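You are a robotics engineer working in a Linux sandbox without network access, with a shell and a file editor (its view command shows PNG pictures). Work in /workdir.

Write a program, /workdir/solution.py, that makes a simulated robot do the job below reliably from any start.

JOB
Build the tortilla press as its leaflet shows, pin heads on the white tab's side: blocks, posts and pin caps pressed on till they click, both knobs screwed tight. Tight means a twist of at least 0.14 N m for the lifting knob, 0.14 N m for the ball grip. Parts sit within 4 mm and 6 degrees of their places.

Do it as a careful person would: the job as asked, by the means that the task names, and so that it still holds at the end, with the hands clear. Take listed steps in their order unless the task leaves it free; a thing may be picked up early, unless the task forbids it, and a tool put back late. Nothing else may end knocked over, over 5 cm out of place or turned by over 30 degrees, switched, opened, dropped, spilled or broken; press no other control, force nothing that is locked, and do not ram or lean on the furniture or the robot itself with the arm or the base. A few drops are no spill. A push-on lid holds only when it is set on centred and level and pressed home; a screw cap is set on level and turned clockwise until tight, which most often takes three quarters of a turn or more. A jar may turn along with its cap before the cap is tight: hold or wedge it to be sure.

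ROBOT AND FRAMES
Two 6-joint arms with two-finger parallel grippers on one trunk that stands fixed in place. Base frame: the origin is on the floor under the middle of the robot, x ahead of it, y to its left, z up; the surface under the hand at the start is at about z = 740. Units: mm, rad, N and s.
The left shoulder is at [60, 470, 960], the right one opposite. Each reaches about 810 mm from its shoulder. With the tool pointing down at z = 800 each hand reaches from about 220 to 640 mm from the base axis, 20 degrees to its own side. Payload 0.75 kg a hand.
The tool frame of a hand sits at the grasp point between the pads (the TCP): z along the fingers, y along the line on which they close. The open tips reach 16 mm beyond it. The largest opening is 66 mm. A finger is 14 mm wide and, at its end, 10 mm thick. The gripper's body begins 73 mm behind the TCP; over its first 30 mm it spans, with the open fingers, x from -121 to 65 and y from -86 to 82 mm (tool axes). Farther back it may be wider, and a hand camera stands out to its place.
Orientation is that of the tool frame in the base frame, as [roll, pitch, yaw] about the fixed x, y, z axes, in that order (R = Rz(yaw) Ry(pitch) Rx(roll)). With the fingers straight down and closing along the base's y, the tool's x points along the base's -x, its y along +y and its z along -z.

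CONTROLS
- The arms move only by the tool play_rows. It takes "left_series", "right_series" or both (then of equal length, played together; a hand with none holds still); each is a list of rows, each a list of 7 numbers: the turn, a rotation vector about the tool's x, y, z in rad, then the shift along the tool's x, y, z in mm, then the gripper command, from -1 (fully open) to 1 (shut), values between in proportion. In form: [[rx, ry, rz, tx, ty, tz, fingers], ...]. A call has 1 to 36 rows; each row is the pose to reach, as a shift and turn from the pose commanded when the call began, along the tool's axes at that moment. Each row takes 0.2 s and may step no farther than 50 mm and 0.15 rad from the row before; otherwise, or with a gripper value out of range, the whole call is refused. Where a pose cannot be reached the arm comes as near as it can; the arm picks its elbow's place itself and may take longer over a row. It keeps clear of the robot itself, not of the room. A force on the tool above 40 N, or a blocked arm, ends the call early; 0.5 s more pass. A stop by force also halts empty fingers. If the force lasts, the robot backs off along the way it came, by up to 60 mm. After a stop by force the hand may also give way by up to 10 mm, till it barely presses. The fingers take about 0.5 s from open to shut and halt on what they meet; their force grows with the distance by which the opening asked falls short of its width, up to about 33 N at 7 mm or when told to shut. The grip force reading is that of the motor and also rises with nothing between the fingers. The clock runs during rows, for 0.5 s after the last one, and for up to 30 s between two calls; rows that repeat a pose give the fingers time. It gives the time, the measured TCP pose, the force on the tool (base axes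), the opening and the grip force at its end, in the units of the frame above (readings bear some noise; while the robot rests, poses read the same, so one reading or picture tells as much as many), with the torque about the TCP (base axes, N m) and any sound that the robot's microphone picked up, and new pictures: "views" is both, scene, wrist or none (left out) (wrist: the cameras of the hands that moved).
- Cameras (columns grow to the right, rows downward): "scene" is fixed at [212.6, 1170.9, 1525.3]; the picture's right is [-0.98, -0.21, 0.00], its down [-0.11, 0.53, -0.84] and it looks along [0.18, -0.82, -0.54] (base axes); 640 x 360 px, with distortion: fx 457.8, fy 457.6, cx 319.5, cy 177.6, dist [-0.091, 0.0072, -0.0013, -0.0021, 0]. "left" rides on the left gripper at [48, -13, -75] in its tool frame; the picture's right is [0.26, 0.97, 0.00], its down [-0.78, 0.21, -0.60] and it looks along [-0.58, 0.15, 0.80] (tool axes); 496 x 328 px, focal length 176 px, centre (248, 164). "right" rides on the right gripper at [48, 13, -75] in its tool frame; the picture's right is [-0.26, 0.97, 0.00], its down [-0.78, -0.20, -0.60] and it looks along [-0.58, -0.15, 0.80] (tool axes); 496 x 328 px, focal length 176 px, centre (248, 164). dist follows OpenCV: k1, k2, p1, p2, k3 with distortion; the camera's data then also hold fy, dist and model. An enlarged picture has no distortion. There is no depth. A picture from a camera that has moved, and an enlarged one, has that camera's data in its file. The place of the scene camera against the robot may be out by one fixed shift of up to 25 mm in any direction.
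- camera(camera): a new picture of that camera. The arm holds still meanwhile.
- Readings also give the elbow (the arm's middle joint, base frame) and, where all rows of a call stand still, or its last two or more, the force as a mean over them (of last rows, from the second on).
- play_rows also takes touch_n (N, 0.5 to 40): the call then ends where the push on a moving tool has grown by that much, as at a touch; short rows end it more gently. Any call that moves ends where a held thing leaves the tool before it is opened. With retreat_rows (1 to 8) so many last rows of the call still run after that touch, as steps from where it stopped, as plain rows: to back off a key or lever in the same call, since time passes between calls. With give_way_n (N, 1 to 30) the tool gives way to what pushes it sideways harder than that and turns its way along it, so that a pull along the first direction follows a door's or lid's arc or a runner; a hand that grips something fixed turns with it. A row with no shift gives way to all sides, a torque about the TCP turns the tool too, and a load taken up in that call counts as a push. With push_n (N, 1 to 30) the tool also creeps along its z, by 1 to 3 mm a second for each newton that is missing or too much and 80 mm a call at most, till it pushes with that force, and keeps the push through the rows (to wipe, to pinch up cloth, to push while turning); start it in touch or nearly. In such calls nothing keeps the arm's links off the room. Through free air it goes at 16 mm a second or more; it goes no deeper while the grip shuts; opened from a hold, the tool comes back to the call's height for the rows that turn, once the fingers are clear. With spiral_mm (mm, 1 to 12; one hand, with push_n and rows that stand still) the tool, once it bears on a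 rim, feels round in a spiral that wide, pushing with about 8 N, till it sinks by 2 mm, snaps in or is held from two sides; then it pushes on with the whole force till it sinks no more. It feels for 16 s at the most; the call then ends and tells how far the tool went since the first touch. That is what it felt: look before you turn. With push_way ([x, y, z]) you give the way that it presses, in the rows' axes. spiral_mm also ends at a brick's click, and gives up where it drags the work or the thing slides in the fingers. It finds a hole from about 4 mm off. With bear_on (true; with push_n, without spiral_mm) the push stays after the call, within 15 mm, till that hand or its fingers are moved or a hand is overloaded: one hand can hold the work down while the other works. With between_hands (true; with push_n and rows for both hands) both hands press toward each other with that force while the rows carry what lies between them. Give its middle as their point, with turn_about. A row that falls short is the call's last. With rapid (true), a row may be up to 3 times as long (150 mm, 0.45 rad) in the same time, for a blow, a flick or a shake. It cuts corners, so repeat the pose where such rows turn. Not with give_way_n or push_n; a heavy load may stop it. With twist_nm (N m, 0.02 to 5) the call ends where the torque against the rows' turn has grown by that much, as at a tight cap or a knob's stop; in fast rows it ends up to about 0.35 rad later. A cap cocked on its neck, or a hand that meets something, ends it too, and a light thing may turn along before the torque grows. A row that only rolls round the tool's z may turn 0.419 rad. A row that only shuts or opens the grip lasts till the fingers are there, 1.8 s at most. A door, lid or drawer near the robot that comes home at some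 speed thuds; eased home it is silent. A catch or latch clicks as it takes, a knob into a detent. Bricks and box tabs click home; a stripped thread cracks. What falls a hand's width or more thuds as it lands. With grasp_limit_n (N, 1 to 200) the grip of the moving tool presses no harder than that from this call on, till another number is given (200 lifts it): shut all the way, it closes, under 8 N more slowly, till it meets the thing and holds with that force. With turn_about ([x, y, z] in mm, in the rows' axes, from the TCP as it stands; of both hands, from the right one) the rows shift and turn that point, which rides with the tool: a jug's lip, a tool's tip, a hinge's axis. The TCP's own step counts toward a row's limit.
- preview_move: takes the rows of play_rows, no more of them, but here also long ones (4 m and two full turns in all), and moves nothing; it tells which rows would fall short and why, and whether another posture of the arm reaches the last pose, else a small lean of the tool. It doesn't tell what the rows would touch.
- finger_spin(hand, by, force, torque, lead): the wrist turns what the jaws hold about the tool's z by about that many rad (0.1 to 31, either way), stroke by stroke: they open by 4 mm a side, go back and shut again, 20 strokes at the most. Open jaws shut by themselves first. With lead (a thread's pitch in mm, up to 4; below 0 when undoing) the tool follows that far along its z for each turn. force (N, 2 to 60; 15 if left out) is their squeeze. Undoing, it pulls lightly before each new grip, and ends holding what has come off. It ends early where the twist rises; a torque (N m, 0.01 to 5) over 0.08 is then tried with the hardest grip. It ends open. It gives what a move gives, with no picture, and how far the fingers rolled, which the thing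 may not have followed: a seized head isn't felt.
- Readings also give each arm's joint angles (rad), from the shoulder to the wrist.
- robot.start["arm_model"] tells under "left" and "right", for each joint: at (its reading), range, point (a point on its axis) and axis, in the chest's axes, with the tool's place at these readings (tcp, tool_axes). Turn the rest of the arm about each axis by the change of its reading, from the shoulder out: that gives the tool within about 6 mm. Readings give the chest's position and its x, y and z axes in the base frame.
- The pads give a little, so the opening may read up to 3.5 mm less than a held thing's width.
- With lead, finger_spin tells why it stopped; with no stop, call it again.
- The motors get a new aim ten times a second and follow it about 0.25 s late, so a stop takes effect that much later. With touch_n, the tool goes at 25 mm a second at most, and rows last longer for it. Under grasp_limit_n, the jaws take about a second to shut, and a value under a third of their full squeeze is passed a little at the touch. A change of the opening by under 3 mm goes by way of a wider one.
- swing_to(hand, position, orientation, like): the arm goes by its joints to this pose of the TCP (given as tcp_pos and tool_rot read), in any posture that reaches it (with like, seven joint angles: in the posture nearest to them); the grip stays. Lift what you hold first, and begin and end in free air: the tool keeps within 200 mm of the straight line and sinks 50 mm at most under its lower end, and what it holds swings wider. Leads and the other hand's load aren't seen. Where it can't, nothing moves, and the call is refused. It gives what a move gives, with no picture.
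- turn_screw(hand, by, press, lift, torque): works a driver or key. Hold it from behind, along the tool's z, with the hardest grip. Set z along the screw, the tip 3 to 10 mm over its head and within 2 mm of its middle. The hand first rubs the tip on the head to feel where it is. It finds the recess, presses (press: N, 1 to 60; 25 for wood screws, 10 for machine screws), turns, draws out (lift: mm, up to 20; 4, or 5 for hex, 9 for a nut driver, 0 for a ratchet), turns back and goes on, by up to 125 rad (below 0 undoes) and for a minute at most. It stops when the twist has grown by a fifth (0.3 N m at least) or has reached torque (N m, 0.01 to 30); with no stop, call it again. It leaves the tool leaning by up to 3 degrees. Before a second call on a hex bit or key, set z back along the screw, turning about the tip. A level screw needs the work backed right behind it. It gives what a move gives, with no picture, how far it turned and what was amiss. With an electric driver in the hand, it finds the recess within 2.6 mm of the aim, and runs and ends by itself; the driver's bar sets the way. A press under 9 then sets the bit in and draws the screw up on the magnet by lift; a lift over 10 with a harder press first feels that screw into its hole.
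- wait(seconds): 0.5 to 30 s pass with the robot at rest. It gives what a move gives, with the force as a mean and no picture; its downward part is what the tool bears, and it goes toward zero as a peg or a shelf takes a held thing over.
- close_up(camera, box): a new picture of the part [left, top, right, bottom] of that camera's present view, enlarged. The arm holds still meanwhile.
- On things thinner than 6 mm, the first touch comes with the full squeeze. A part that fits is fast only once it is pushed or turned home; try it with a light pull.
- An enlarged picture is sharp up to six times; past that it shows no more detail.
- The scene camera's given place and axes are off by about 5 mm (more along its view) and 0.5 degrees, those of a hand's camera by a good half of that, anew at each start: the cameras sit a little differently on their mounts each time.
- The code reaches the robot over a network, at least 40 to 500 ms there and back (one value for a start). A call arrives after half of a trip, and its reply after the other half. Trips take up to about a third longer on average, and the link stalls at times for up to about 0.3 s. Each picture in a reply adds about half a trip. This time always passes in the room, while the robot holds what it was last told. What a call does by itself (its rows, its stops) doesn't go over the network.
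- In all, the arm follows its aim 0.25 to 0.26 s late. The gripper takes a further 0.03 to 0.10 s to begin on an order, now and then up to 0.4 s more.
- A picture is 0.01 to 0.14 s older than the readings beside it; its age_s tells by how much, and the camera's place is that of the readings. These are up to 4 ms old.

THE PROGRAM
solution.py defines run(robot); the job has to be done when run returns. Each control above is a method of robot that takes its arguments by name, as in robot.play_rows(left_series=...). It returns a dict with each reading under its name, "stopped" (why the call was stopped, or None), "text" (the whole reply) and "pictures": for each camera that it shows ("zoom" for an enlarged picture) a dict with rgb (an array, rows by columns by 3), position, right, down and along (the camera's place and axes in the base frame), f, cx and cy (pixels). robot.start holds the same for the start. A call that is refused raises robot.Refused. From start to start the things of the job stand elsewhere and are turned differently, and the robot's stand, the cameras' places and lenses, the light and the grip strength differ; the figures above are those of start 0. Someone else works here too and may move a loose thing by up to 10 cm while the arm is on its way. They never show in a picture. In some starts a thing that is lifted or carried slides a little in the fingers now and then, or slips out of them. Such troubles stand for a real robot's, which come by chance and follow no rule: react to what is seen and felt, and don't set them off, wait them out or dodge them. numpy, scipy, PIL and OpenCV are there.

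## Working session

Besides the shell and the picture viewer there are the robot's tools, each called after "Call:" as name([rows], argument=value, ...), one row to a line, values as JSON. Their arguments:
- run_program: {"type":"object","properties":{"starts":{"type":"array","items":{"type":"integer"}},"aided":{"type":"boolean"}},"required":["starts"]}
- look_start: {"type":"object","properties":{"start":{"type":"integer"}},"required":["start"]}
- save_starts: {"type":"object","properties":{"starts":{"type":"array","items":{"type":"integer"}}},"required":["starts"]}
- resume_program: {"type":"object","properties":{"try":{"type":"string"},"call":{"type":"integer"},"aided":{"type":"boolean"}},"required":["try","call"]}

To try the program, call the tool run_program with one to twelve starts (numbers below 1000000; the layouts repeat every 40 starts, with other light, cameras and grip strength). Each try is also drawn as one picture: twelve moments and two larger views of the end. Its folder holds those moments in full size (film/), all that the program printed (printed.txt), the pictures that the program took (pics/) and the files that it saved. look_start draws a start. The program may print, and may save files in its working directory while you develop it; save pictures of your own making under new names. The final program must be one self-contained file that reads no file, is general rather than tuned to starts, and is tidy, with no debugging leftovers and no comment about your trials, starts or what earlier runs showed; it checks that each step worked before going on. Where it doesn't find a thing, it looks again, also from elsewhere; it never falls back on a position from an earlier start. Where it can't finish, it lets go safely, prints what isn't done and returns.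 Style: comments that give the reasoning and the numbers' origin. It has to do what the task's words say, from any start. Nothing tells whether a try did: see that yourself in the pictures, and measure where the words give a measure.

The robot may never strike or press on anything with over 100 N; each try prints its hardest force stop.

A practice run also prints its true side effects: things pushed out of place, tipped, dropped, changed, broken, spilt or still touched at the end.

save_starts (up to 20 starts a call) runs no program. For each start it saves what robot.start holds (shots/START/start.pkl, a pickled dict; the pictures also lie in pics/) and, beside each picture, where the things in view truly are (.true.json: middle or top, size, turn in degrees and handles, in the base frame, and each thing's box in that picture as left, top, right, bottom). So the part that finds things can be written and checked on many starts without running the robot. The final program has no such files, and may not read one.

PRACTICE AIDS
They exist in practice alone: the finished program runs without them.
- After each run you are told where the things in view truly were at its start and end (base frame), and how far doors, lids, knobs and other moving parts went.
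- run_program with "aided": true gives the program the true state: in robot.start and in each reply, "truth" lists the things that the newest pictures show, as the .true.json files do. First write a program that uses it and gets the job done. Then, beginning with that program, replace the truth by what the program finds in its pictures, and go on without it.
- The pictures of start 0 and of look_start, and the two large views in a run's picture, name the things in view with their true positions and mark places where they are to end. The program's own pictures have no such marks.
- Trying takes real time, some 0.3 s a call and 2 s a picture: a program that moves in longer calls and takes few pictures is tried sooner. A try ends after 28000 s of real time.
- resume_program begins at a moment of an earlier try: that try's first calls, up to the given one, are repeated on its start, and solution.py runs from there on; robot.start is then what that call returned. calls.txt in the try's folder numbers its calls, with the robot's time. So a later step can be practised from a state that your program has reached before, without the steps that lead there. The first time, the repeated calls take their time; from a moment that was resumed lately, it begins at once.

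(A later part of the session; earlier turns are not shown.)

```bash
cd /workdir; cat solution.py dev/harness.py dev/refit.py dev/load.py tr.sh layouts.py; python3 layouts.py | head -50
```

```text
import sys; sys.path.insert(0,'/workdir/dev')
from harness import *
from prog import *
def run(robot):
    trace_all(); trace(Hands,'leave')
    w=S.world=World(Proxy(robot)); cheat(w,start_no()); H=Hands(w); base=w.all('base')[0]; rest=w.all('rest')[0]; L,R=w.arms
    for k in PIN_LENGTH: GRIPS[k]=[g for g in GRIPS[k] if g.pose[2,0]<0]
    for a in w.arms: w.park(a)
    for a in w.arms[::-1]:
        H.go(a,w.viewpoints(a,np.array([400,100*a.sign,750]),260)[0][1]); w.find_fingers(a); w.see(a,base)
    def loose(kind): return min([t for t in w.all(kind) if t.holder in (None,rest)],key=lambda t:np.linalg.norm(t.middle-base.middle))
    def leave(f,room=6): H.leave(f,room); log('END',f.part.kind,off(f),truth(f.part.kind,'base')); snap(f.arm,'end')
    def upright(kind,seat):
        arm,seat=H.fetch(loose(kind),base,seat); f=Fitting(arm,base,seat,DOWEL); H.line_up(f); w.link.heard=[]; H.enter(f,6)
        for short in (0,-2,-4,-7):
            arm.glide(f.tool(short),20)
            if w.link.clicked(): break
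        leave(f); base.shape=base.shape.joined(f.part.shape,seat); w.things.remove(f.part)
    def disc():
        arm,seat=H.fetch(loose('disc'),base,shift(z=17)); f=Fitting(arm,base,seat,3); H.line_up(f)
        arm.close_in(f.tool(7),f.way,.9,f.nose,tries=4); arm.glide(f.tool(-1),20); H.see_load(arm); log(off(f))
        path=[]
        for a in np.arange(0,2.01*np.pi,np.pi/4):
            f.aside=2.2*np.array([np.cos(a),np.sin(a)]); path.append(arm.solve(f.tool(-1.5)))
        f.aside=np.zeros(2); arm.follow(path+[arm.solve(f.tool(-1))]*2); H.see_load(arm); log(off(f)); leave(f)
    def plate():
        arm,seat=H.fetch(loose('plate'),base,shift(.5,0,22)); f=Fitting(arm,base,seat,24,(-92,0,0))
        f.aside=np.array([-14.,0]); H.line_up(f,45); f.aside=np.array([-1.5,0]); H.enter(f,10,(3,1)); f.aside[0]=-.5
        arm.glide(f.tool(-1),20); H.see_load(arm); log(off(f)); leave(f)
    def pin(kind,seat):
        n=PIN_LENGTH[kind]; part=loose(kind)
        arm,seat2=H.fetch(part,base,seat@shift(z=-5)); seat2=seat2@shift(z=5)
        f=Fitting(arm,base,seat2,n,(0,0,n),Z); H.line_up(f); H.enter(f,8,(2,2))
        for s in (n-22,n-40,14,4):
            arm.glide(f.tool(s),20); H.see_load(arm); log(off(f),truth(kind))
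        hold=inv(part.place.value); H.let_go(arm,base,2); home=base.pose@seat2
        arm.glide(home@shift(z=-26)@hold); arm.set_fingers(0)
        back=next(b for b in np.arange(25,5,-.5) if nearest(hand(0),home@shift(z=-b)@hold,[(part.shape,home)],5)<=0); log('back',back)
        for s in (0,-2,-4):
            arm.glide(home@shift(z=-back-s)@hold,20); part.loosen(2,1); w.see(arm,base); w.see(arm,part); log(s,off(f),truth(kind,'base'))
            if f.short()<.7: break
        snap(arm,'pushed'); arm.glide(home@shift(z=-26)@hold); arm.glide(moved(arm.pose,50*Z)); w.see(arm,base); w.see(arm,part); log('END',kind,off(f),truth(kind,'base'))
    def screw(kind,host,stud):
        GRIPS[kind]=GRIPS[kind][:1]; host=w.all(host)[0]
        arm,seat=H.fetch(loose(kind),host,shift(*stud)); f=Fitting(arm,host,seat,11); H.line_up(f); snap(arm,'lined'); H.enter(f,5)
        for s in (3,0,-3):
            arm.glide(f.tool(s),20); H.see_load(arm); log(off(f),truth(kind))
            if f.short()>s+1.5: break
        for k in range(4):
            r=w.link.call('finger_spin',hand=arm.side,by=12,force=15,torque=.22,lead=1.0); arm.command=arm.felt_command; arm.opening=arm.gap
            H.see_load(arm); log(off(f),state(arm),truth(kind,'base',host.kind))
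            if 'twist' in r['text']: break
        leave(f)
    def lever():
        arm,seat=H.fetch(loose('lever'),base,shift(-10.5,0,60.3)); f=Fitting(arm,base,seat,25,(LEVER_HOLE,0,0)); H.line_up(f); H.enter(f,10,(3,1)); f.aside[0]=0
        arm.glide(f.tool(-1),20); H.see_load(arm); log(off(f)); leave(f)
    def cap(seat,pinkind):
        part=loose('cap'); pin=w.all(pinkind)[0]
        arm,seat2=H.fetch(part,base,seat@shift(z=3)); seat2=seat2@shift(z=-3)
        f=Fitting(arm,base,seat2,9,(0,0,0),-Z); H.line_up(f); w.see(arm,pin); snap(arm,'lined'); f.aside=np.array([0,.8]); w.link.heard=[]
        arm.close_in(f.tool(12),f.way,.8,f.nose,tries=5); H.look_at(f); log(off(f))
        for s in (7,4,1,-2):
            arm.glide(f.tool(s),20); H.see_load(arm); log(off(f),truth('cap',pinkind))
            if w.link.clicked(): break
        leave(f,2)
    steps=[(upright,'block',shift(-92,30,20)),(upright,'block',shift(-92,-30,20)),(upright,'post',shift(92,19,20)),(upright,'post',shift(92,-19,20)),
      (disc,),(plate,),(pin,'long pin',shift(-92,-38,32)@ACROSS),(screw,'knob','plate',PLATE_STUD),(lever,),(pin,'short pin',shift(92,-27,70)@ACROSS),
      (cap,shift(-92,39,32)@ACROSS,'long pin'),(cap,shift(92,28,70)@ACROSS,'short pin'),(screw,'ball','lever',LEVER_STUD)]
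    for f,*a in steps:
        try: log('#### step',f.__name__); f(*a)
        except Exception:
            traceback.print_exc()
            if any(a.load for a in w.arms) or f is upright: break
    finish()
"""Development harness: loads src/ as module prog, traces it, and keeps checkpoints."""
import sys,os,types,time,pickle,glob,functools,traceback
sys.path[:0]=['/workdir/dev','/workdir']
import numpy as np, cv2, load
cv2.setNumThreads(1)
np.set_printoptions(precision=2,suppress=True,linewidth=220)
P=types.ModuleType('prog'); sys.modules['prog']=P; load.load(P.__dict__)
S=types.SimpleNamespace(n=0,clock=0,log=None,truth={},now=[],world=None,depth=0,fits=[],t0=time.time())
def log(*a):
    if S.log is None: S.log=open('trace.txt','w',buffering=1)
    print(f'{S.n:4d} {S.clock:6.1f} '+' '*S.depth+' '.join(str(x) for x in a),file=S.log)
class Proxy:
    def __init__(s,robot): s.r=robot; s.start=robot.start; s.Refused=robot.Refused; s.take(robot.start)
    def take(s,r):
        S.clock=r.get('clock',S.clock)
        if r.get('truth'):
            S.now=r['truth']
            held=[a.load.kind for a in S.world.arms if a.load] if S.world else []
            for t in r['truth']:
                key=t['name'],tuple(t['centre']); old=S.truth.get(key)
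                if S.world and t['name'] in NAMES and NAMES[t['name']] not in held and (old is None and any(k[0]==key[0] for k in S.truth) or old and old['tilt']!=t['tilt']):
                    log('   truth',NAMES[t['name']],t['centre'],t['yaw'],t['tilt'],t['foot_top_z'])
                S.truth[key]=t
    def __getattr__(s,name):
        f=getattr(s.r,name)
        def call(**k):
            S.n+=1; r=f(**k); s.take(r)
            extra=[l for l in r['text'].split('\n') if l and not l.startswith(('left_','right_','clock','chest','truth','left joints allow','right joints allow'))] if 'clock' in r else []
            if extra or name not in('play_rows','close_up'): log('  >',name,{a:b for a,b in k.items() if 'series' not in a},' | '.join(extra)[:400])
            return r
        return call
def overlay(pic,shape,poses,blockers):
    im=pic.rgb.copy()
    for pose,col in zip(poses,[(255,0,255),(0,255,0)]):
        o=P.Outline(pic,shape,pose,blockers,spacing=4 if col[0]==0 else 9,most=1500)
        for (u,v) in o.pixels: cv2.circle(im,(int(u*16),int(v*16)),10,col,-1,cv2.LINE_AA,4)
    return im
def kind_of(shape): return next((k for k,v in P.SHAPES.items() if v is shape),None) or next((t.kind for t in S.world.things if t.shape is shape),'fingers')
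def trace_fits():
    shoot=P.Arm.shoot
    def shoot2(self,*a,**k):
        p=shoot(self,*a,**k); p.n=S.n; p.tint=self.tint; p.side=self.side; return p
    P.Arm.shoot=shoot2
    fit=P.World.fit; init=P.Fit.__init__
    def init2(self,pictures,shape,guess,spread,blockers=(),**k):
        init(self,pictures,shape,guess,spread,blockers,**k); S.last=(self,pictures,shape,guess,spread,blockers)
    P.Fit.__init__=init2
    def report(found):
        f,pics,shape,guess,spread,bl=S.last; kind=kind_of(shape); d=P.own_difference(guess,f.pose)
        log(f'fit {kind} {"ok" if found else "FAIL"} sup {f.support:.2f} sur {f.surprise:.1f} n {f.count} d {d[:3].round(1)} {(d[3:]/P.DEG).round(1)} sd {np.sqrt(np.diag(f.spread))[:3]} {(np.sqrt(np.diag(f.spread))[3:]/P.DEG).round(1)}')
        os.makedirs('ov',exist_ok=True)
        for p in pics: cv2.imwrite(f'ov/{p.n:04d}_{kind.replace(" ","")}.jpg',overlay(p,shape,[guess,f.pose],bl)[...,::-1])
        S.fits.append(dict(kind=kind,pics=[(p.n,p.tint,p.side) for p in pics],guess=guess,pose=f.pose,spread=spread,found=found,support=f.support,gap=[a.gap for a in S.world.arms if a.side==pics[0].side][0],bl=[(kind_of(s),T) for s,T in bl[:1]]+[(kind_of(s),T) for s,T in bl[1:] if kind_of(s)!='fingers']))
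    for name in ('fit','find_fingers'):
        def wrap(f):
            def g(self,*a,**k):
                S.last=None; r=f(self,*a,**k)
                if S.last: report(r)
                return r
            return g
        setattr(P.World,name,wrap(getattr(P.World,name)))
def short(x):
    if isinstance(x,P.Arm): return x.side
    if isinstance(x,P.Thing): return f'{x.kind}{x.place.slot.start//6}'
    if isinstance(x,np.ndarray) and x.shape==(4,4): return f'{x[:3,3].round(1)}z{x[:3,2].round(2)}'
    if isinstance(x,(float,np.floating)): return f'{x:.2f}'
    if isinstance(x,(list,tuple)): return '('+' '.join(short(v) for v in x[:4])+')'
    if isinstance(x,(int,str,bool,np.bool_,np.ndarray)) or x is None: return str(x)
    return type(x).__name__
def trace(cls,*names):
    for name in names:
        if not hasattr(cls,name): continue
        def wrap(f,name):
            def g(self,*a,**k):
                log(name,short(self) if isinstance(self,P.Arm) else '',*map(short,a),*[f'{x}={short(y)}' for x,y in k.items()]); S.depth+=1
                try: r=f(self,*a,**k)
                except Exception as e: log('!!',repr(e)[:200]); raise
                finally: S.depth-=1
                if r is not None and r is not True: log(' =',short(r))
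                return r
            return g
        setattr(cls,name,wrap(getattr(cls,name),name))
def trace_close_in():
    f=P.Arm.close_in; m=P.Arm.miss
    def miss(self,*a):
        r=m(self,*a); S.misses.append(r); return r
    def g(self,goal,*a,**k):
        S.misses=[]; r=f(self,goal,*a,**k)
        log('close_in',self.side,short(goal),r,' '.join(f'{np.linalg.norm(np.cross(x[:3],a[0])):.1f}/{x[:3]@a[0]:.1f}/{np.linalg.norm(x[3:])/P.DEG:.1f}' for x in S.misses),S.misses[-1][:3].round(1) if S.misses else '','trim',(self.trims[self.ways,range(6)]*1000).round(0),'F',self.force); return r
    S.misses=[]; P.Arm.miss=miss; P.Arm.close_in=g
NAMES={'press base':'base','hinge block':'block','lever post':'post','pressing disc':'disc','top plate':'plate','press lever':'lever','long pin':'long pin','short pin':'short pin','pin cap':'cap','lifting knob':'knob','ball grip':'ball','pin rest':'rest'}
def true_pose(t):
    kind=NAMES[t['name']]; s=P.SHAPES[kind]; R=P.rot(t['yaw']*P.DEG*P.Z); c=np.array(t['centre'],float)
    if t['tilt']>45: R=R@P.rot(np.pi/2*P.X)
    lo=np.min([p.low for p in s.pieces],0); hi=np.max([p.high for p in s.pieces],0)
    T=P.frame(R,c-R@((lo+hi)/2))
    if t['tilt']<3 and t['foot_top_z'][0]<742: T[2,3]=742 if kind=='base' else 740
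    return kind,T
def cheat(w,start):
    """things from the saved truth of this start"""
    import json
    d={}
    for c in ('scene','left','right'):
        for t in json.load(open(f'/workdir/shots/{start}/pics/000_{c}.true.json'))['things']: d[t['name'],tuple(t['centre'])]=t
    d.update(S.truth)
    for t in d.values():
        if t['name'] in NAMES and (t['centre'][1]<500 or t['name'] in('top plate','pressing disc')):
            kind,T=true_pose(t); w.add(kind,T,P.carried(P.spread_of([2,2,.4],[.2,.2,2] if t['tilt']<45 else [.5,.5,2]),P.frame(T[:3,:3])))
    rest=w.all('rest')[0]
    for t in w.all('cap')+w.all('long pin')+w.all('short pin'):
        v=P.inv(rest.pose)@t.pose; x=v[0,3]
        pose={'cap':P.shift(17 if x<34 else 51,-7.5,17),'long pin':P.shift(-51,-33,18),'short pin':P.shift(-17,-33,18)}[t.kind]@P.ACROSS
        t.holder=rest; t.place.reset(pose,P.spread_of([.7,.7,1.5],[1.5,1,.1]))
def start_no(): return int(os.getcwd().rsplit('start',1)[1].split('_')[0])
def finish():
    pickle.dump(S.fits,open('fits.pkl','wb')); pickle.dump(getattr(S,'moves',[]),open('moves.pkl','wb')); print('calls',S.n,'clock',S.clock,'real',round(time.time()-S.t0),'cpu',round(time.process_time()))
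def checkpoint(obj,name=''):
    w=S.world; r=w.link.robot; rep=w.link.reply; w.link.robot=None; w.link.reply=None
    pickle.dump(obj,open(f'ck_{S.n}.pkl','wb')); w.link.robot=r; w.link.reply=rep; log('== checkpoint',S.n,name)
def restore(robot,run,n):
    obj=pickle.load(open(f'/workdir/runs/{run}/ck_{n}.pkl','rb')); w=S.world=getattr(obj,'world',obj)
    w.link.robot=Proxy(robot); w.link.reply=robot.start; S.n=n; return obj
def snap(arm,name,points=None,margin=30):
    p=arm.shoot(points,margin); os.makedirs('ov',exist_ok=True); cv2.imwrite(f'ov/{S.n:04d}_{name}.jpg',p.rgb[...,::-1]); return p
def truth(*kinds):
    return [(NAMES[t['name']],t['centre'],t['yaw'],t['tilt'],t['foot_top_z'],{k:v for k,v in t.items() if k not in('name','centre','yaw','tilt','foot_top_z','size','box')}) for t in S.now if NAMES.get(t['name']) in kinds]
def state(arm):
    c=arm.angles(arm.command); f=arm.angles(arm.felt_command); r=arm.link.reply
    return f"F {arm.force.round(1)} inst {r[arm.side+'_wrist_force']} T {r[arm.side+'_torque']} cmd-q-sag {((c-arm.q-P.Posture(arm,arm.q).sag())*1000).round(0)} felt-cmd {((f-c)*1000).round(0)} gap {arm.gap}"
def off(f):
    return f'miss {f.miss().round(1)} turn {(P.own_difference(f.host.pose@f.seat,f.part.pose)[3:]/P.DEG).round(1)}'
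def trace_all():
    trace_fits(); trace_close_in(); trace(P.World,'travel'); trace(P.Hands,'pick','let_go','set_down','fetch','enter','line_up')
    S.moves=[]; play=P.Arm.play
    def play2(self,poses,**k):
        q0=self.q; c=self.angles(np.array([self.command]+self.rows(poses))); r=play(self,poses,**k)
        S.moves.append(dict(n=S.n,side=self.side,q0=q0,q=self.q,cmd=c,load=self.load and self.load.kind,ok=r,opt=k,F=self.force,strain=self.strain,by=sys._getframe(1).f_code.co_name)); return r
    P.Arm.play=play2
    g=P.Arm.glide
    def glide(self,goal,*a,**k):
        r=g(self,goal,*a,**k); f=getattr(S,'fitting',None)
        log('glide',self.side,short(goal),r,'left',P.difference(self.pose,goal)[:3].round(1),'F',self.force,off(f) if f and f.arm is self and f.part is self.load else ''); return r
    P.Arm.glide=glide
    i=P.Fitting.__init__
    def init(self,*a,**k): i(self,*a,**k); S.fitting=self
    P.Fitting.__init__=init
    sf=P.Arm.set_fingers
    def set_fingers(self,o,*a,**k): sf(self,o,*a,**k); log('fingers',self.side,round(o,1),'gap',self.gap)
    P.Arm.set_fingers=set_fingers
    pl=P.Planner.plan
    def plan(self,part,*a,**k):
        t=time.process_time(); r=pl(self,part,*a,**k); lean=lambda h:round(np.arccos(-(h.pose@h.grip.pose)[2,2])/P.DEG)
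        log('plan',short(part),r[0].arm.side,'width',r[0].grip.width,f'{r[0].cost:.1f}/{lean(r[0])} > {r[1].cost:.1f}/{lean(r[1])}',short(r[1].pose),r[2],f'cpu {time.process_time()-t:.1f}'); return r
    P.Planner.plan=plan
"""refit.py run kind [first last]: fits again with the present code, and draws v/m.png"""
import sys,json; sys.path.insert(0,'/workdir/dev')
from harness import *
from prog import *
sys.path.insert(0,'/workdir'); from mont import mont
from PIL import Image
def picture(run,n,tint):
    fs=sorted(glob.glob(f'/workdir/runs/{run}/pics/*_zoom.json'),key=lambda f:int(f.split('/')[-1].split('_')[0]))
    calls=[int(l.split()[0].rstrip(':.')) for l in open(f'/workdir/runs/{run}/calls.txt') if 'close_up' in l]
    calls=calls[-len(fs):]; f=fs[calls.index(n)]
    d=json.load(open(f)); d['rgb']=np.array(Image.open(f[:-4]+'png').convert('RGB')); return Picture(d,tint)
def cases(run,kind,a=0,b=1e9):
    for r in pickle.load(open(f'/workdir/runs/{run}/fits.pkl','rb')):
        if r['kind']==kind and a<=r['pics'][0][0]<=b:
            pics=[picture(run,n,t) for n,t,_ in r['pics']]
            bl=[(fingers(round(r['gap'])) if k=='fingers' else SHAPES[k],T) for k,T in r['bl']]
            yield r,pics,bl
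if __name__=='__main__':
    ims=[];lab=[]
    for r,pics,bl in cases(sys.argv[1],sys.argv[2],*map(int,sys.argv[3:5])):
        f=Fit(pics,SHAPES[r['kind']],r['guess'],r['spread'],bl); d=own_difference(r['guess'],f.pose)
        print(r['pics'][0][0],f'sup {f.support:.2f} (was {r["support"]:.2f}) sur {f.surprise:.1f}',d[:3].round(1),(d[3:]/DEG).round(1))
        ims.append(overlay(pics[0],SHAPES[r['kind']],[r['guess'],f.pose],bl)); lab.append(str(r['pics'][0][0]))
    mont(ims[:9],'/workdir/v/m.png',min(3,len(ims)),1.0,lab)
"""Loads the source sections into one namespace, as the built program has them."""
import glob,os
def source(upto='z'):
    return '\n\n'.join(open(f).read() for f in sorted(glob.glob('/workdir/src/*.py')) if os.path.basename(f)[0]<=upto)
def load(ns,upto='z'):
    for f in sorted(glob.glob('/workdir/src/*.py')):
        if os.path.basename(f)[0]<=upto: exec(compile(open(f).read(),f,'exec'),ns)
#!/bin/bash
# compact trace: tr.sh run first last  (F=1: all fits)
awk -v a=${2:-0} -v b=${3:-99999} '$1>=a && $1<=b' runs/$1/trace.txt | { if [ -z "$F" ]; then grep -Ev "fit .* ok sup .* sur [0-2]\.|  = |pick |line_up|let_go|fetch |leave "; else cat; fi; } | sed -E 's/^ *([0-9]+) +[0-9.]+ /\1 /; s/ sd \[.*//; s/ trim \[[^]]*\]//; s/\]z\[[^]]*\]/]/g; s/ True//; s/ +/ /g; s/\[ /[/g; s/ \]/]/g; s/\. / /g; s/\.\]/]/g; s/\.0([],])/\1/g; s/, \{\}//g; s/, /,/g' | cut -c1-${W:-200}
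import json,glob,collections
for i in range(20):
    d={}
    for c in ('scene','left','right'):
        for t in json.load(open(f'shots/{i}/pics/000_{c}.true.json'))['things']:
            d[(t['name'],tuple(t['centre']))]=t['yaw']
    print(i,'; '.join(f"{k[0].split()[-1] if k[0]!='pressing disc' else 'disc'} {k[1][0]:.0f},{k[1][1]:.0f},{v:.0f}" for k,v in sorted(d.items()) if k[0] not in('long pin','short pin','pin cap')))
0 grip 429,-183,23; block 449,-32,87; block 651,-144,-23; post 306,-100,25; post 401,-62,-91; knob 358,-156,95; rest 529,-99,-90; base 390,134,-94; lever 555,131,-101; disc 525,363,-85; plate 347,360,88
1 grip 532,-211,-7; block 383,-176,-19; block 669,-144,-136; post 320,-92,16; post 411,-67,36; knob 387,-126,28; rest 525,-110,-90; base 401,105,-91; lever 541,111,-104; disc 520,375,-91; plate 347,388,-86; leaflet 776,173,-87
2 grip 436,-188,-103; block 283,18,103; block 404,-83,118; post 371,-185,-57; post 523,32,-58; knob 343,-65,166; rest 525,-110,-90; base 405,98,-91; lever 636,-66,90; disc 548,320,11; plate 356,393,-83
3 grip 380,-95,43; block 363,-193,71; block 419,-209,-41; post 295,-44,59; post 642,-175,6; knob 300,-112,-52; rest 537,-112,-82; base 406,100,-91; lever 547,164,-87; disc 599,410,-109; plate 360,367,-80
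4 grip 361,-193,118; block 300,-56,-57; block 371,-109,-17; post 601,-198,90; post 619,-29,-113; knob 292,2,50; rest 492,-102,-96; base 428,129,93; lever 573,167,-89; disc 561,402,178; plate 363,374,-80
5 grip 372,-186,115; block 295,-54,-64; block 307,-125,-58; post 283,46,-73; post 608,9,29; knob 356,-51,37; rest 561,-129,-77; base 395,115,-90; lever 570,146,63; disc 547,371,-89; plate 366,378,-82
6 grip 320,-209,-160; block 322,-62,84; block 409,-208,-168; post 564,73,-85; post 636,-173,65; knob 394,-107,31; rest 494,-111,-92; base 378,107,-90; lever 520,104,-89; disc 553,392,-89; plate 349,334,-84; leaflet 751,120,-88
7 grip 492,-212,75; block 289,-20,-88; block 348,-51,-12; post 396,-166,73; post 616,-126,54; knob 361,-113,84; rest 525,-110,-90; base 418,113,-92; lever 556,181,-90; disc 673,372,87; plate 410,391,-89
8 grip 649,-183,100; block 319,-148,45; block 427,-186,-180; post 434,-97,-90; post 482,51,-104; knob 380,-80,34; rest 551,-99,-84; base 357,122,90; lever 571,105,-96; disc 536,365,7; plate 355,385,-84; leaflet 781,82,-90
9 grip 393,-217,128; block 317,56,-76; block 326,-92,54; post 483,-215,-62; post 605,-45,-131; knob 391,-121,177; rest 502,-100,-99; base 427,119,-89; lever 596,101,-114; disc 551,355,-105; plate 344,384,-95
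10 grip 370,-89,-63; block 370,-164,57; block 464,-66,-106; post 446,-138,160; post 456,-186,150; knob 336,-226,-90; rest 584,-131,-85; base 451,108,-92; lever 606,109,-105; disc 594,344,154; plate 405,352,-98
11 grip 383,-74,35; block 446,-66,0; block 548,62,45; post 480,-118,5; post 615,-204,49; knob 555,-206,120; rest 582,-95,-86; base 354,96,-94; lever 493,113,-95; disc 586,365,-91; plate 360,346,-76
12 grip 662,-153,102; block 337,-212,-145; block 570,-84,95; post 273,-190,-82; post 343,-129,-99; knob 556,-236,-11; rest 440,-165,-83; base 352,48,-92; lever 494,92,-74; disc 499,290,-90; plate 328,335,-88; leaflet 719,113,-88
13 grip 537,-161,92; block 411,-91,113; block 550,106,84; post 312,-109,165; post 514,157,-171; knob 335,-166,28; rest 525,-60,-90; base 379,157,-101; lever 616,63,-94; disc 587,465,99; plate 365,422,-86
14 grip 589,-65,-16; block 413,-104,-174; block 498,157,-147; post 376,-4,-84; post 499,278,94; knob 290,-77,-76; rest 495,7,-88; base 353,224,-85; lever 560,212,-93; disc 549,440,-90; plate 374,466,-95; leaflet 754,178,-89
15 grip 579,-60,14; block 348,-42,-148; block 351,-87,-169; post 584,139,-145; post 585,79,166; knob 272,-64,154; rest 475,-60,-90; base 352,147,-85; lever 476,150,-91; disc 505,401,-81; plate 314,388,-81; leaflet 722,187,-89
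16 grip 355,-73,141; block 303,4,49; block 428,21,16; post 286,303,-86; post 422,-64,-90; knob 291,-100,-74; rest 545,-18,-72; base 395,215,-90; lever 567,206,-69; disc 555,430,-83; plate 369,482,-96; leaflet 767,180,-89
17 grip 321,-204,152; block 338,-70,26; block 508,19,114; post 377,-151,171; post 406,-83,33; knob 542,-216,82; rest 527,-104,-105; base 372,122,-91; lever 577,121,-86; disc 590,350,-10; plate 359,391,-80; leaflet 765,26,-90
18 grip 644,-74,-27; block 355,109,80; block 417,73,-34; post 428,-38,109; post 645,151,105; knob 347,-2,-109; rest 575,40,-90; base 421,276,-90; lever 582,285,-81; disc 655,534,179; plate 426,520,74
19 grip 319,-134,24; block 298,-57,97; block 625,-128,-59; post 419,-116,-157; post 565,-216,-88; knob 305,69,75; rest 525,-110,-90; base 435,104,-95; lever 582,130,-90; disc 568,406,2; plate 383,374,-93
```

```bash
cd /workdir; ls runs | tail -8; ls runs/025_start16 | head -20; cat mont.py; F=1 ./tr.sh 025_start16 0 9999 | awk '/step screw/{p=1} p' | head -80
```

```text
021_start1
021_start2
022_start1
022_start2
023_start1
024_start1
025_start16
025_start18
calls.txt
film
film.png
fits.pkl
moves.pkl
ov
pics
printed.txt
solution.py
trace.txt
import sys
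from PIL import Image, ImageDraw
def mont(files,out,cols=3,scale=1.0,labels=None):
    ims=[Image.open(f).convert('RGB') if isinstance(f,str) else Image.fromarray(f) for f in files]
    ims=[i.resize((int(i.width*scale),int(i.height*scale)),Image.LANCZOS) for i in ims]
    w=max(i.width for i in ims);h=max(i.height for i in ims)
    rows=(len(ims)+cols-1)//cols
    M=Image.new('RGB',(w*cols,h*rows))
    for k,i in enumerate(ims):
        M.paste(i,(w*(k%cols),h*(k//cols)))
        l=labels[k] if labels else (files[k][-30:] if isinstance(files[k],str) else str(k))
        ImageDraw.Draw(M).text((w*(k%cols)+2,h*(k//cols)+2),l,fill=(255,255,0))
    M.save(out)
if __name__=='__main__':
    mont(sys.argv[4:],sys.argv[1],int(sys.argv[2]),float(sys.argv[3]))
222 #### step screw
222 fetch knob20 plate10 [40.3 -52 20]
222 plan knob20 right width 24.5 0.0/0 > 0.0/0 [280.9 39.9 740] False cpu 0.5
222 pick knob20 Hold
222 travel left [330 440 1010]
223 travel right [291 -100 817]
225 fit knob ok sup 0.59 sur 3.9 n 205 d [-6.6 -1.1 5.4] [0.3 -0.7 -0.1]
226 close_in right [289.7 -97.8 783.3] 1.6/-2.0/0.4 [-0.1 1.6 2] F [-0.8 -1.7 2.3]
227 fit knob ok sup 0.65 sur 1.3 n 192 d [-0.5 -0.2 0.4] [-0 -0.5 -0.1]
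228 close_in right [289.8 -97.7 783.3] 0.5/0.0/0.1 [-0.4 -0.1 -0] F [0.3 1.2 2.5]
229 glide right [289.8 -97.7 762.3] left [0.2 1 -0.2] F [0.4 1.3 3] 
230 fingers right 0 gap 24.1
231 glide right [289.8 -98.9 792.3] left [1.5 1.9 1] F [2 3.2 -6.4] 
232 fit knob ok sup 0.63 sur 1.2 n 169 d [1 0.1 -0] [-0.4 -1.8 -0.1]
232 = [0.3 -2.7 -7.5]
232 set_down right [280.9 39.9 740]
232 travel right [281.7 39.7 786.9]
234 fit knob ok sup 0.63 sur 0.3 n 171 d [-0.1 -0 0.1] [-0 -0.2 -0]
235 close_in right [281.8 39.7 769.9] 0.9/1.1/0.3 [-0.4 -0.8 -1.1] F [0.4 0.6 2.4]
236 glide right [281.8 39.7 760.9] left [0.4 0.8 -1.7] F [-0.6 0.9 2.7] 
236 let_go right room=10
237 truth knob [282,38,750] 0.0 0 [740,760]
237 fingers right 36.1 gap 36.0
237 = knob20
238 glide right [281.2 36.9 813.6] left [0.5 -0.7 -1] F [1.9 4.5 -4.6] 
239 fit knob ok sup 0.64 sur 1.5 n 193 d [0 0.2 0.8] [-0.4 -1.5 -0]
239 plan knob20 left width 24.5 0.0/1 > 0.0/1 [340.8 174.3 782.5] cpu 0.0
239 pick knob20 Hold
239 travel right [330 -440 1010]
240 travel left [279.9 39.3 818.4]
242 fit knob ok sup 0.68 sur 1.9 n 198 d [0.3 -1.2 2.5] [-0.1 0.5 0.2]
244 close_in left [280.3 38.5 786.3] 3.5/3.0/0.4 1.0/1.4/0.5 [-0.9 0.2 -1.4] F [2.2 -2.1 3.5]
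245 fit knob ok sup 0.69 sur 1.0 n 195 d [0 0.1 0.1] [-0 0.5 0]
246 close_in left [280.5 38.5 786.4] 0.7/0.2/0.4 [-0.6 -0.3 -0.2] F [-0.1 0.7 2]
247 glide left [280.5 38.5 765.2] left [0.1 -0.7 -0.3] F [0.8 -0.4 2.2] 
248 truth knob [282,39,750] 0.0 0 [740,760]
248 fingers left 0 gap 23.9
249 glide left [280 39.2 795.1] left [1.8 -2.4 2.1] F [2.1 -2.6 -5.9] 
250 fit knob ok sup 0.49 sur 2.1 n 172 d [0.6 0.4 0] [-0.4 2.5 -0]
250 = [-1.3 -1.8 -7.7]
250 = (left [40.3 -52 20])
250 line_up Fitting
250 travel left [340.8 172.8 848.3]
252 fit plate FAIL sup 0.08 sur 3.0 n 400 d [2 -2.3 -0.1] [0.1 -0.2 -0.1]
253 fit knob ok sup 0.57 sur 0.4 n 171 d [0 0.1 0] [-0 0.1 -0]
254 close_in left [340.8 172.8 823.2] 0.8/-1.1/0.3 [0.2 0.8 1] F [0.4 -1.9 3.6]
255 fit plate FAIL sup 0.09 sur 3.5 n 400 d [1.7 -2.5 1.3] [-0.1 -0.4 -0.2]
256 fit knob ok sup 0.54 sur 0.3 n 170 d [-0 -0 -0.2] [-0 -0.1 0]
257 enter Fitting 5
258 close_in left [340.8 172.7 818.4] 0.7/0.5/0.4 [0.5 -0.4 -0.5] F [1.3 -2.2 2.9]
259 glide left [340.8 172.6 810.4] left [0.1 -0.7 0.5] F [0.6 -0.7 2.8] miss [0.8 0.3 5.5] turn [0.1 -0.1 0.1]
260 fit knob ok sup 0.54 sur 0.2 n 170 d [-0 0 0] [0 -0 0]
261 glide left [340.7 173 807.4] left [-0 -0.5 0.1] F [0.4 -0.5 3.3] miss [1 0.3 2.9] turn [0.2 -0.2 0.1]
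262 fit knob ok sup 0.56 sur 0.1 n 170 d [0 -0 0] [-0 -0.1 -0]
262 miss [-0 0.4 2.6] turn [0 -0.3 0.1] [('knob',[342,174,792],75,2,[782,803])]
263 truth long pin [396,305,772] 87.0 87 [760,785]
263 glide left [340.7 173 804.4] left [-0.6 -0 -2.3] F [0.8 0.6 7.6] miss [0.6 -0.5 2.3] turn [-0.2 -0.1 0]
264 fit knob ok sup 0.56 sur 0.1 n 169 d [0 0 0] [-0 -0 0]
264 miss [-0.7 -0.8 2] turn [-0.3 -0.1 0.1] [('knob',[342,173,792],75,2,[781,802])]
265 truth plate [420,227,783] -99.0 0 [764,802]
265 truth long pin [397,306,772] 85.0 88 [760,785]
265 truth post [384,121,796] 80.0 0 [763,828]
265 > finger_spin {'hand': 'left','by': 12,'force': 15,'torque': 0.22,'lead': 1.0} heard: pop | fingers rolled: 1.606 | strokes: 5 | stopped: it has come off its thread and is still held
266 fit knob FAIL sup 0.37 sur 4.6 n 137 d [2 -0.2 -1.1] [-0 -0.4 0]
267 fit knob ok sup 0.52 sur 2.9 n 202 d [7.4 0.1 7.6] [-0.1 1.5 0.1]
```

View /workdir/start0/pics/000_scene.png

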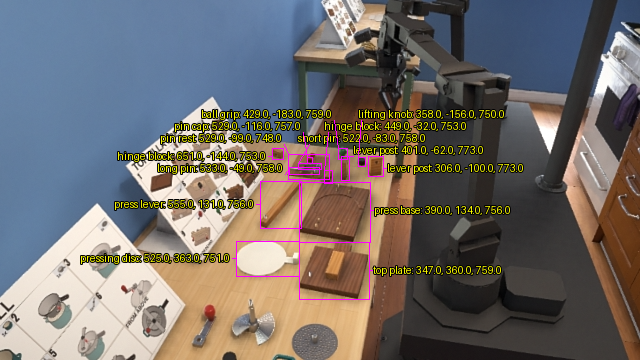

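```bash
cd /workdir; ls runs/025_start16/ov | grep plate | tr '\n' ' '; F=1 W=160 ./tr.sh 025_start16 0 9999 | grep -E "fit plate|truth plate|END plate"; python3 mont.py v/m.png 3 1.0 $(ls runs/025_start16/ov/*plate.jpg | sed -n '1p;2p;4p;6p;8p;9p;10p;11p;12p')
```

```text
0141_plate.jpg 0143_plate.jpg 0149_plate.jpg 0152_plate.jpg 0156_plate.jpg 0160_plate.jpg 0162_plate.jpg 0166_plate.jpg 0252_plate.jpg 0255_plate.jpg 141 fit plate ok sup 0.78 sur 3.1 n 300 d [-1.8 -0.8 -2.9] [-0.1 -0.1 -0.1]
143 fit plate ok sup 0.78 sur 1.4 n 330 d [0 0.2 -0.5] [-0.2 -0.1 -0]
147 truth plate [368,482,759] -96.0 0 [740,778]
149 fit plate ok sup 0.71 sur 1.0 n 294 d [-0.6 0.1 -0.4] [0.2 -0.1 0.3]
152 fit plate ok sup 0.69 sur 0.4 n 301 d [0 -0 0] [-0 0.1 0.1]
156 fit plate ok sup 0.67 sur 0.4 n 299 d [0.1 0.1 -0.1] [0 -0.1 0]
160 fit plate ok sup 0.66 sur 0.6 n 301 d [0.1 -0.1 0.2] [-0 -0.3 0]
162 fit plate ok sup 0.61 sur 0.5 n 301 d [-0.1 0 -0.1] [-0.1 0.2 -0]
163 truth plate [394,230,783] -90.0 0 [764,802]
166 fit plate ok sup 0.65 sur 1.0 n 305 d [0 -0.2 -0.8] [0.1 -0.7 -0.4]
166 END plate miss [0.5 -0.8 -3.2] turn [-0.1 -0.5 -0.4] [('base',[395,215,756],-90,0,[740,772]),('plate',[394,230,783],-90,0,[764,802])]
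188 truth plate [395,230,783] -91.0 0 [764,802]
190 truth plate [396,230,783] -91.0 0 [764,802]
198 truth plate [403,230,783] -95.0 0 [764,802]
200 truth plate [404,230,783] -96.0 0 [764,802]
202 truth plate [414,230,783] -96.0 0 [764,802]
203 truth plate [414,229,783] -96.0 0 [764,802]
204 truth plate [421,228,783] -97.0 0 [764,802]
205 truth plate [421,227,783] -97.0 0 [764,802]
252 fit plate FAIL sup 0.08 sur 3.0 n 400 d [2 -2.3 -0.1] [0.1 -0.2 -0.1]
255 fit plate FAIL sup 0.09 sur 3.5 n 400 d [1.7 -2.5 1.3] [-0.1 -0.4 -0.2]
265 truth plate [420,227,783] -99.0 0 [764,802]
```

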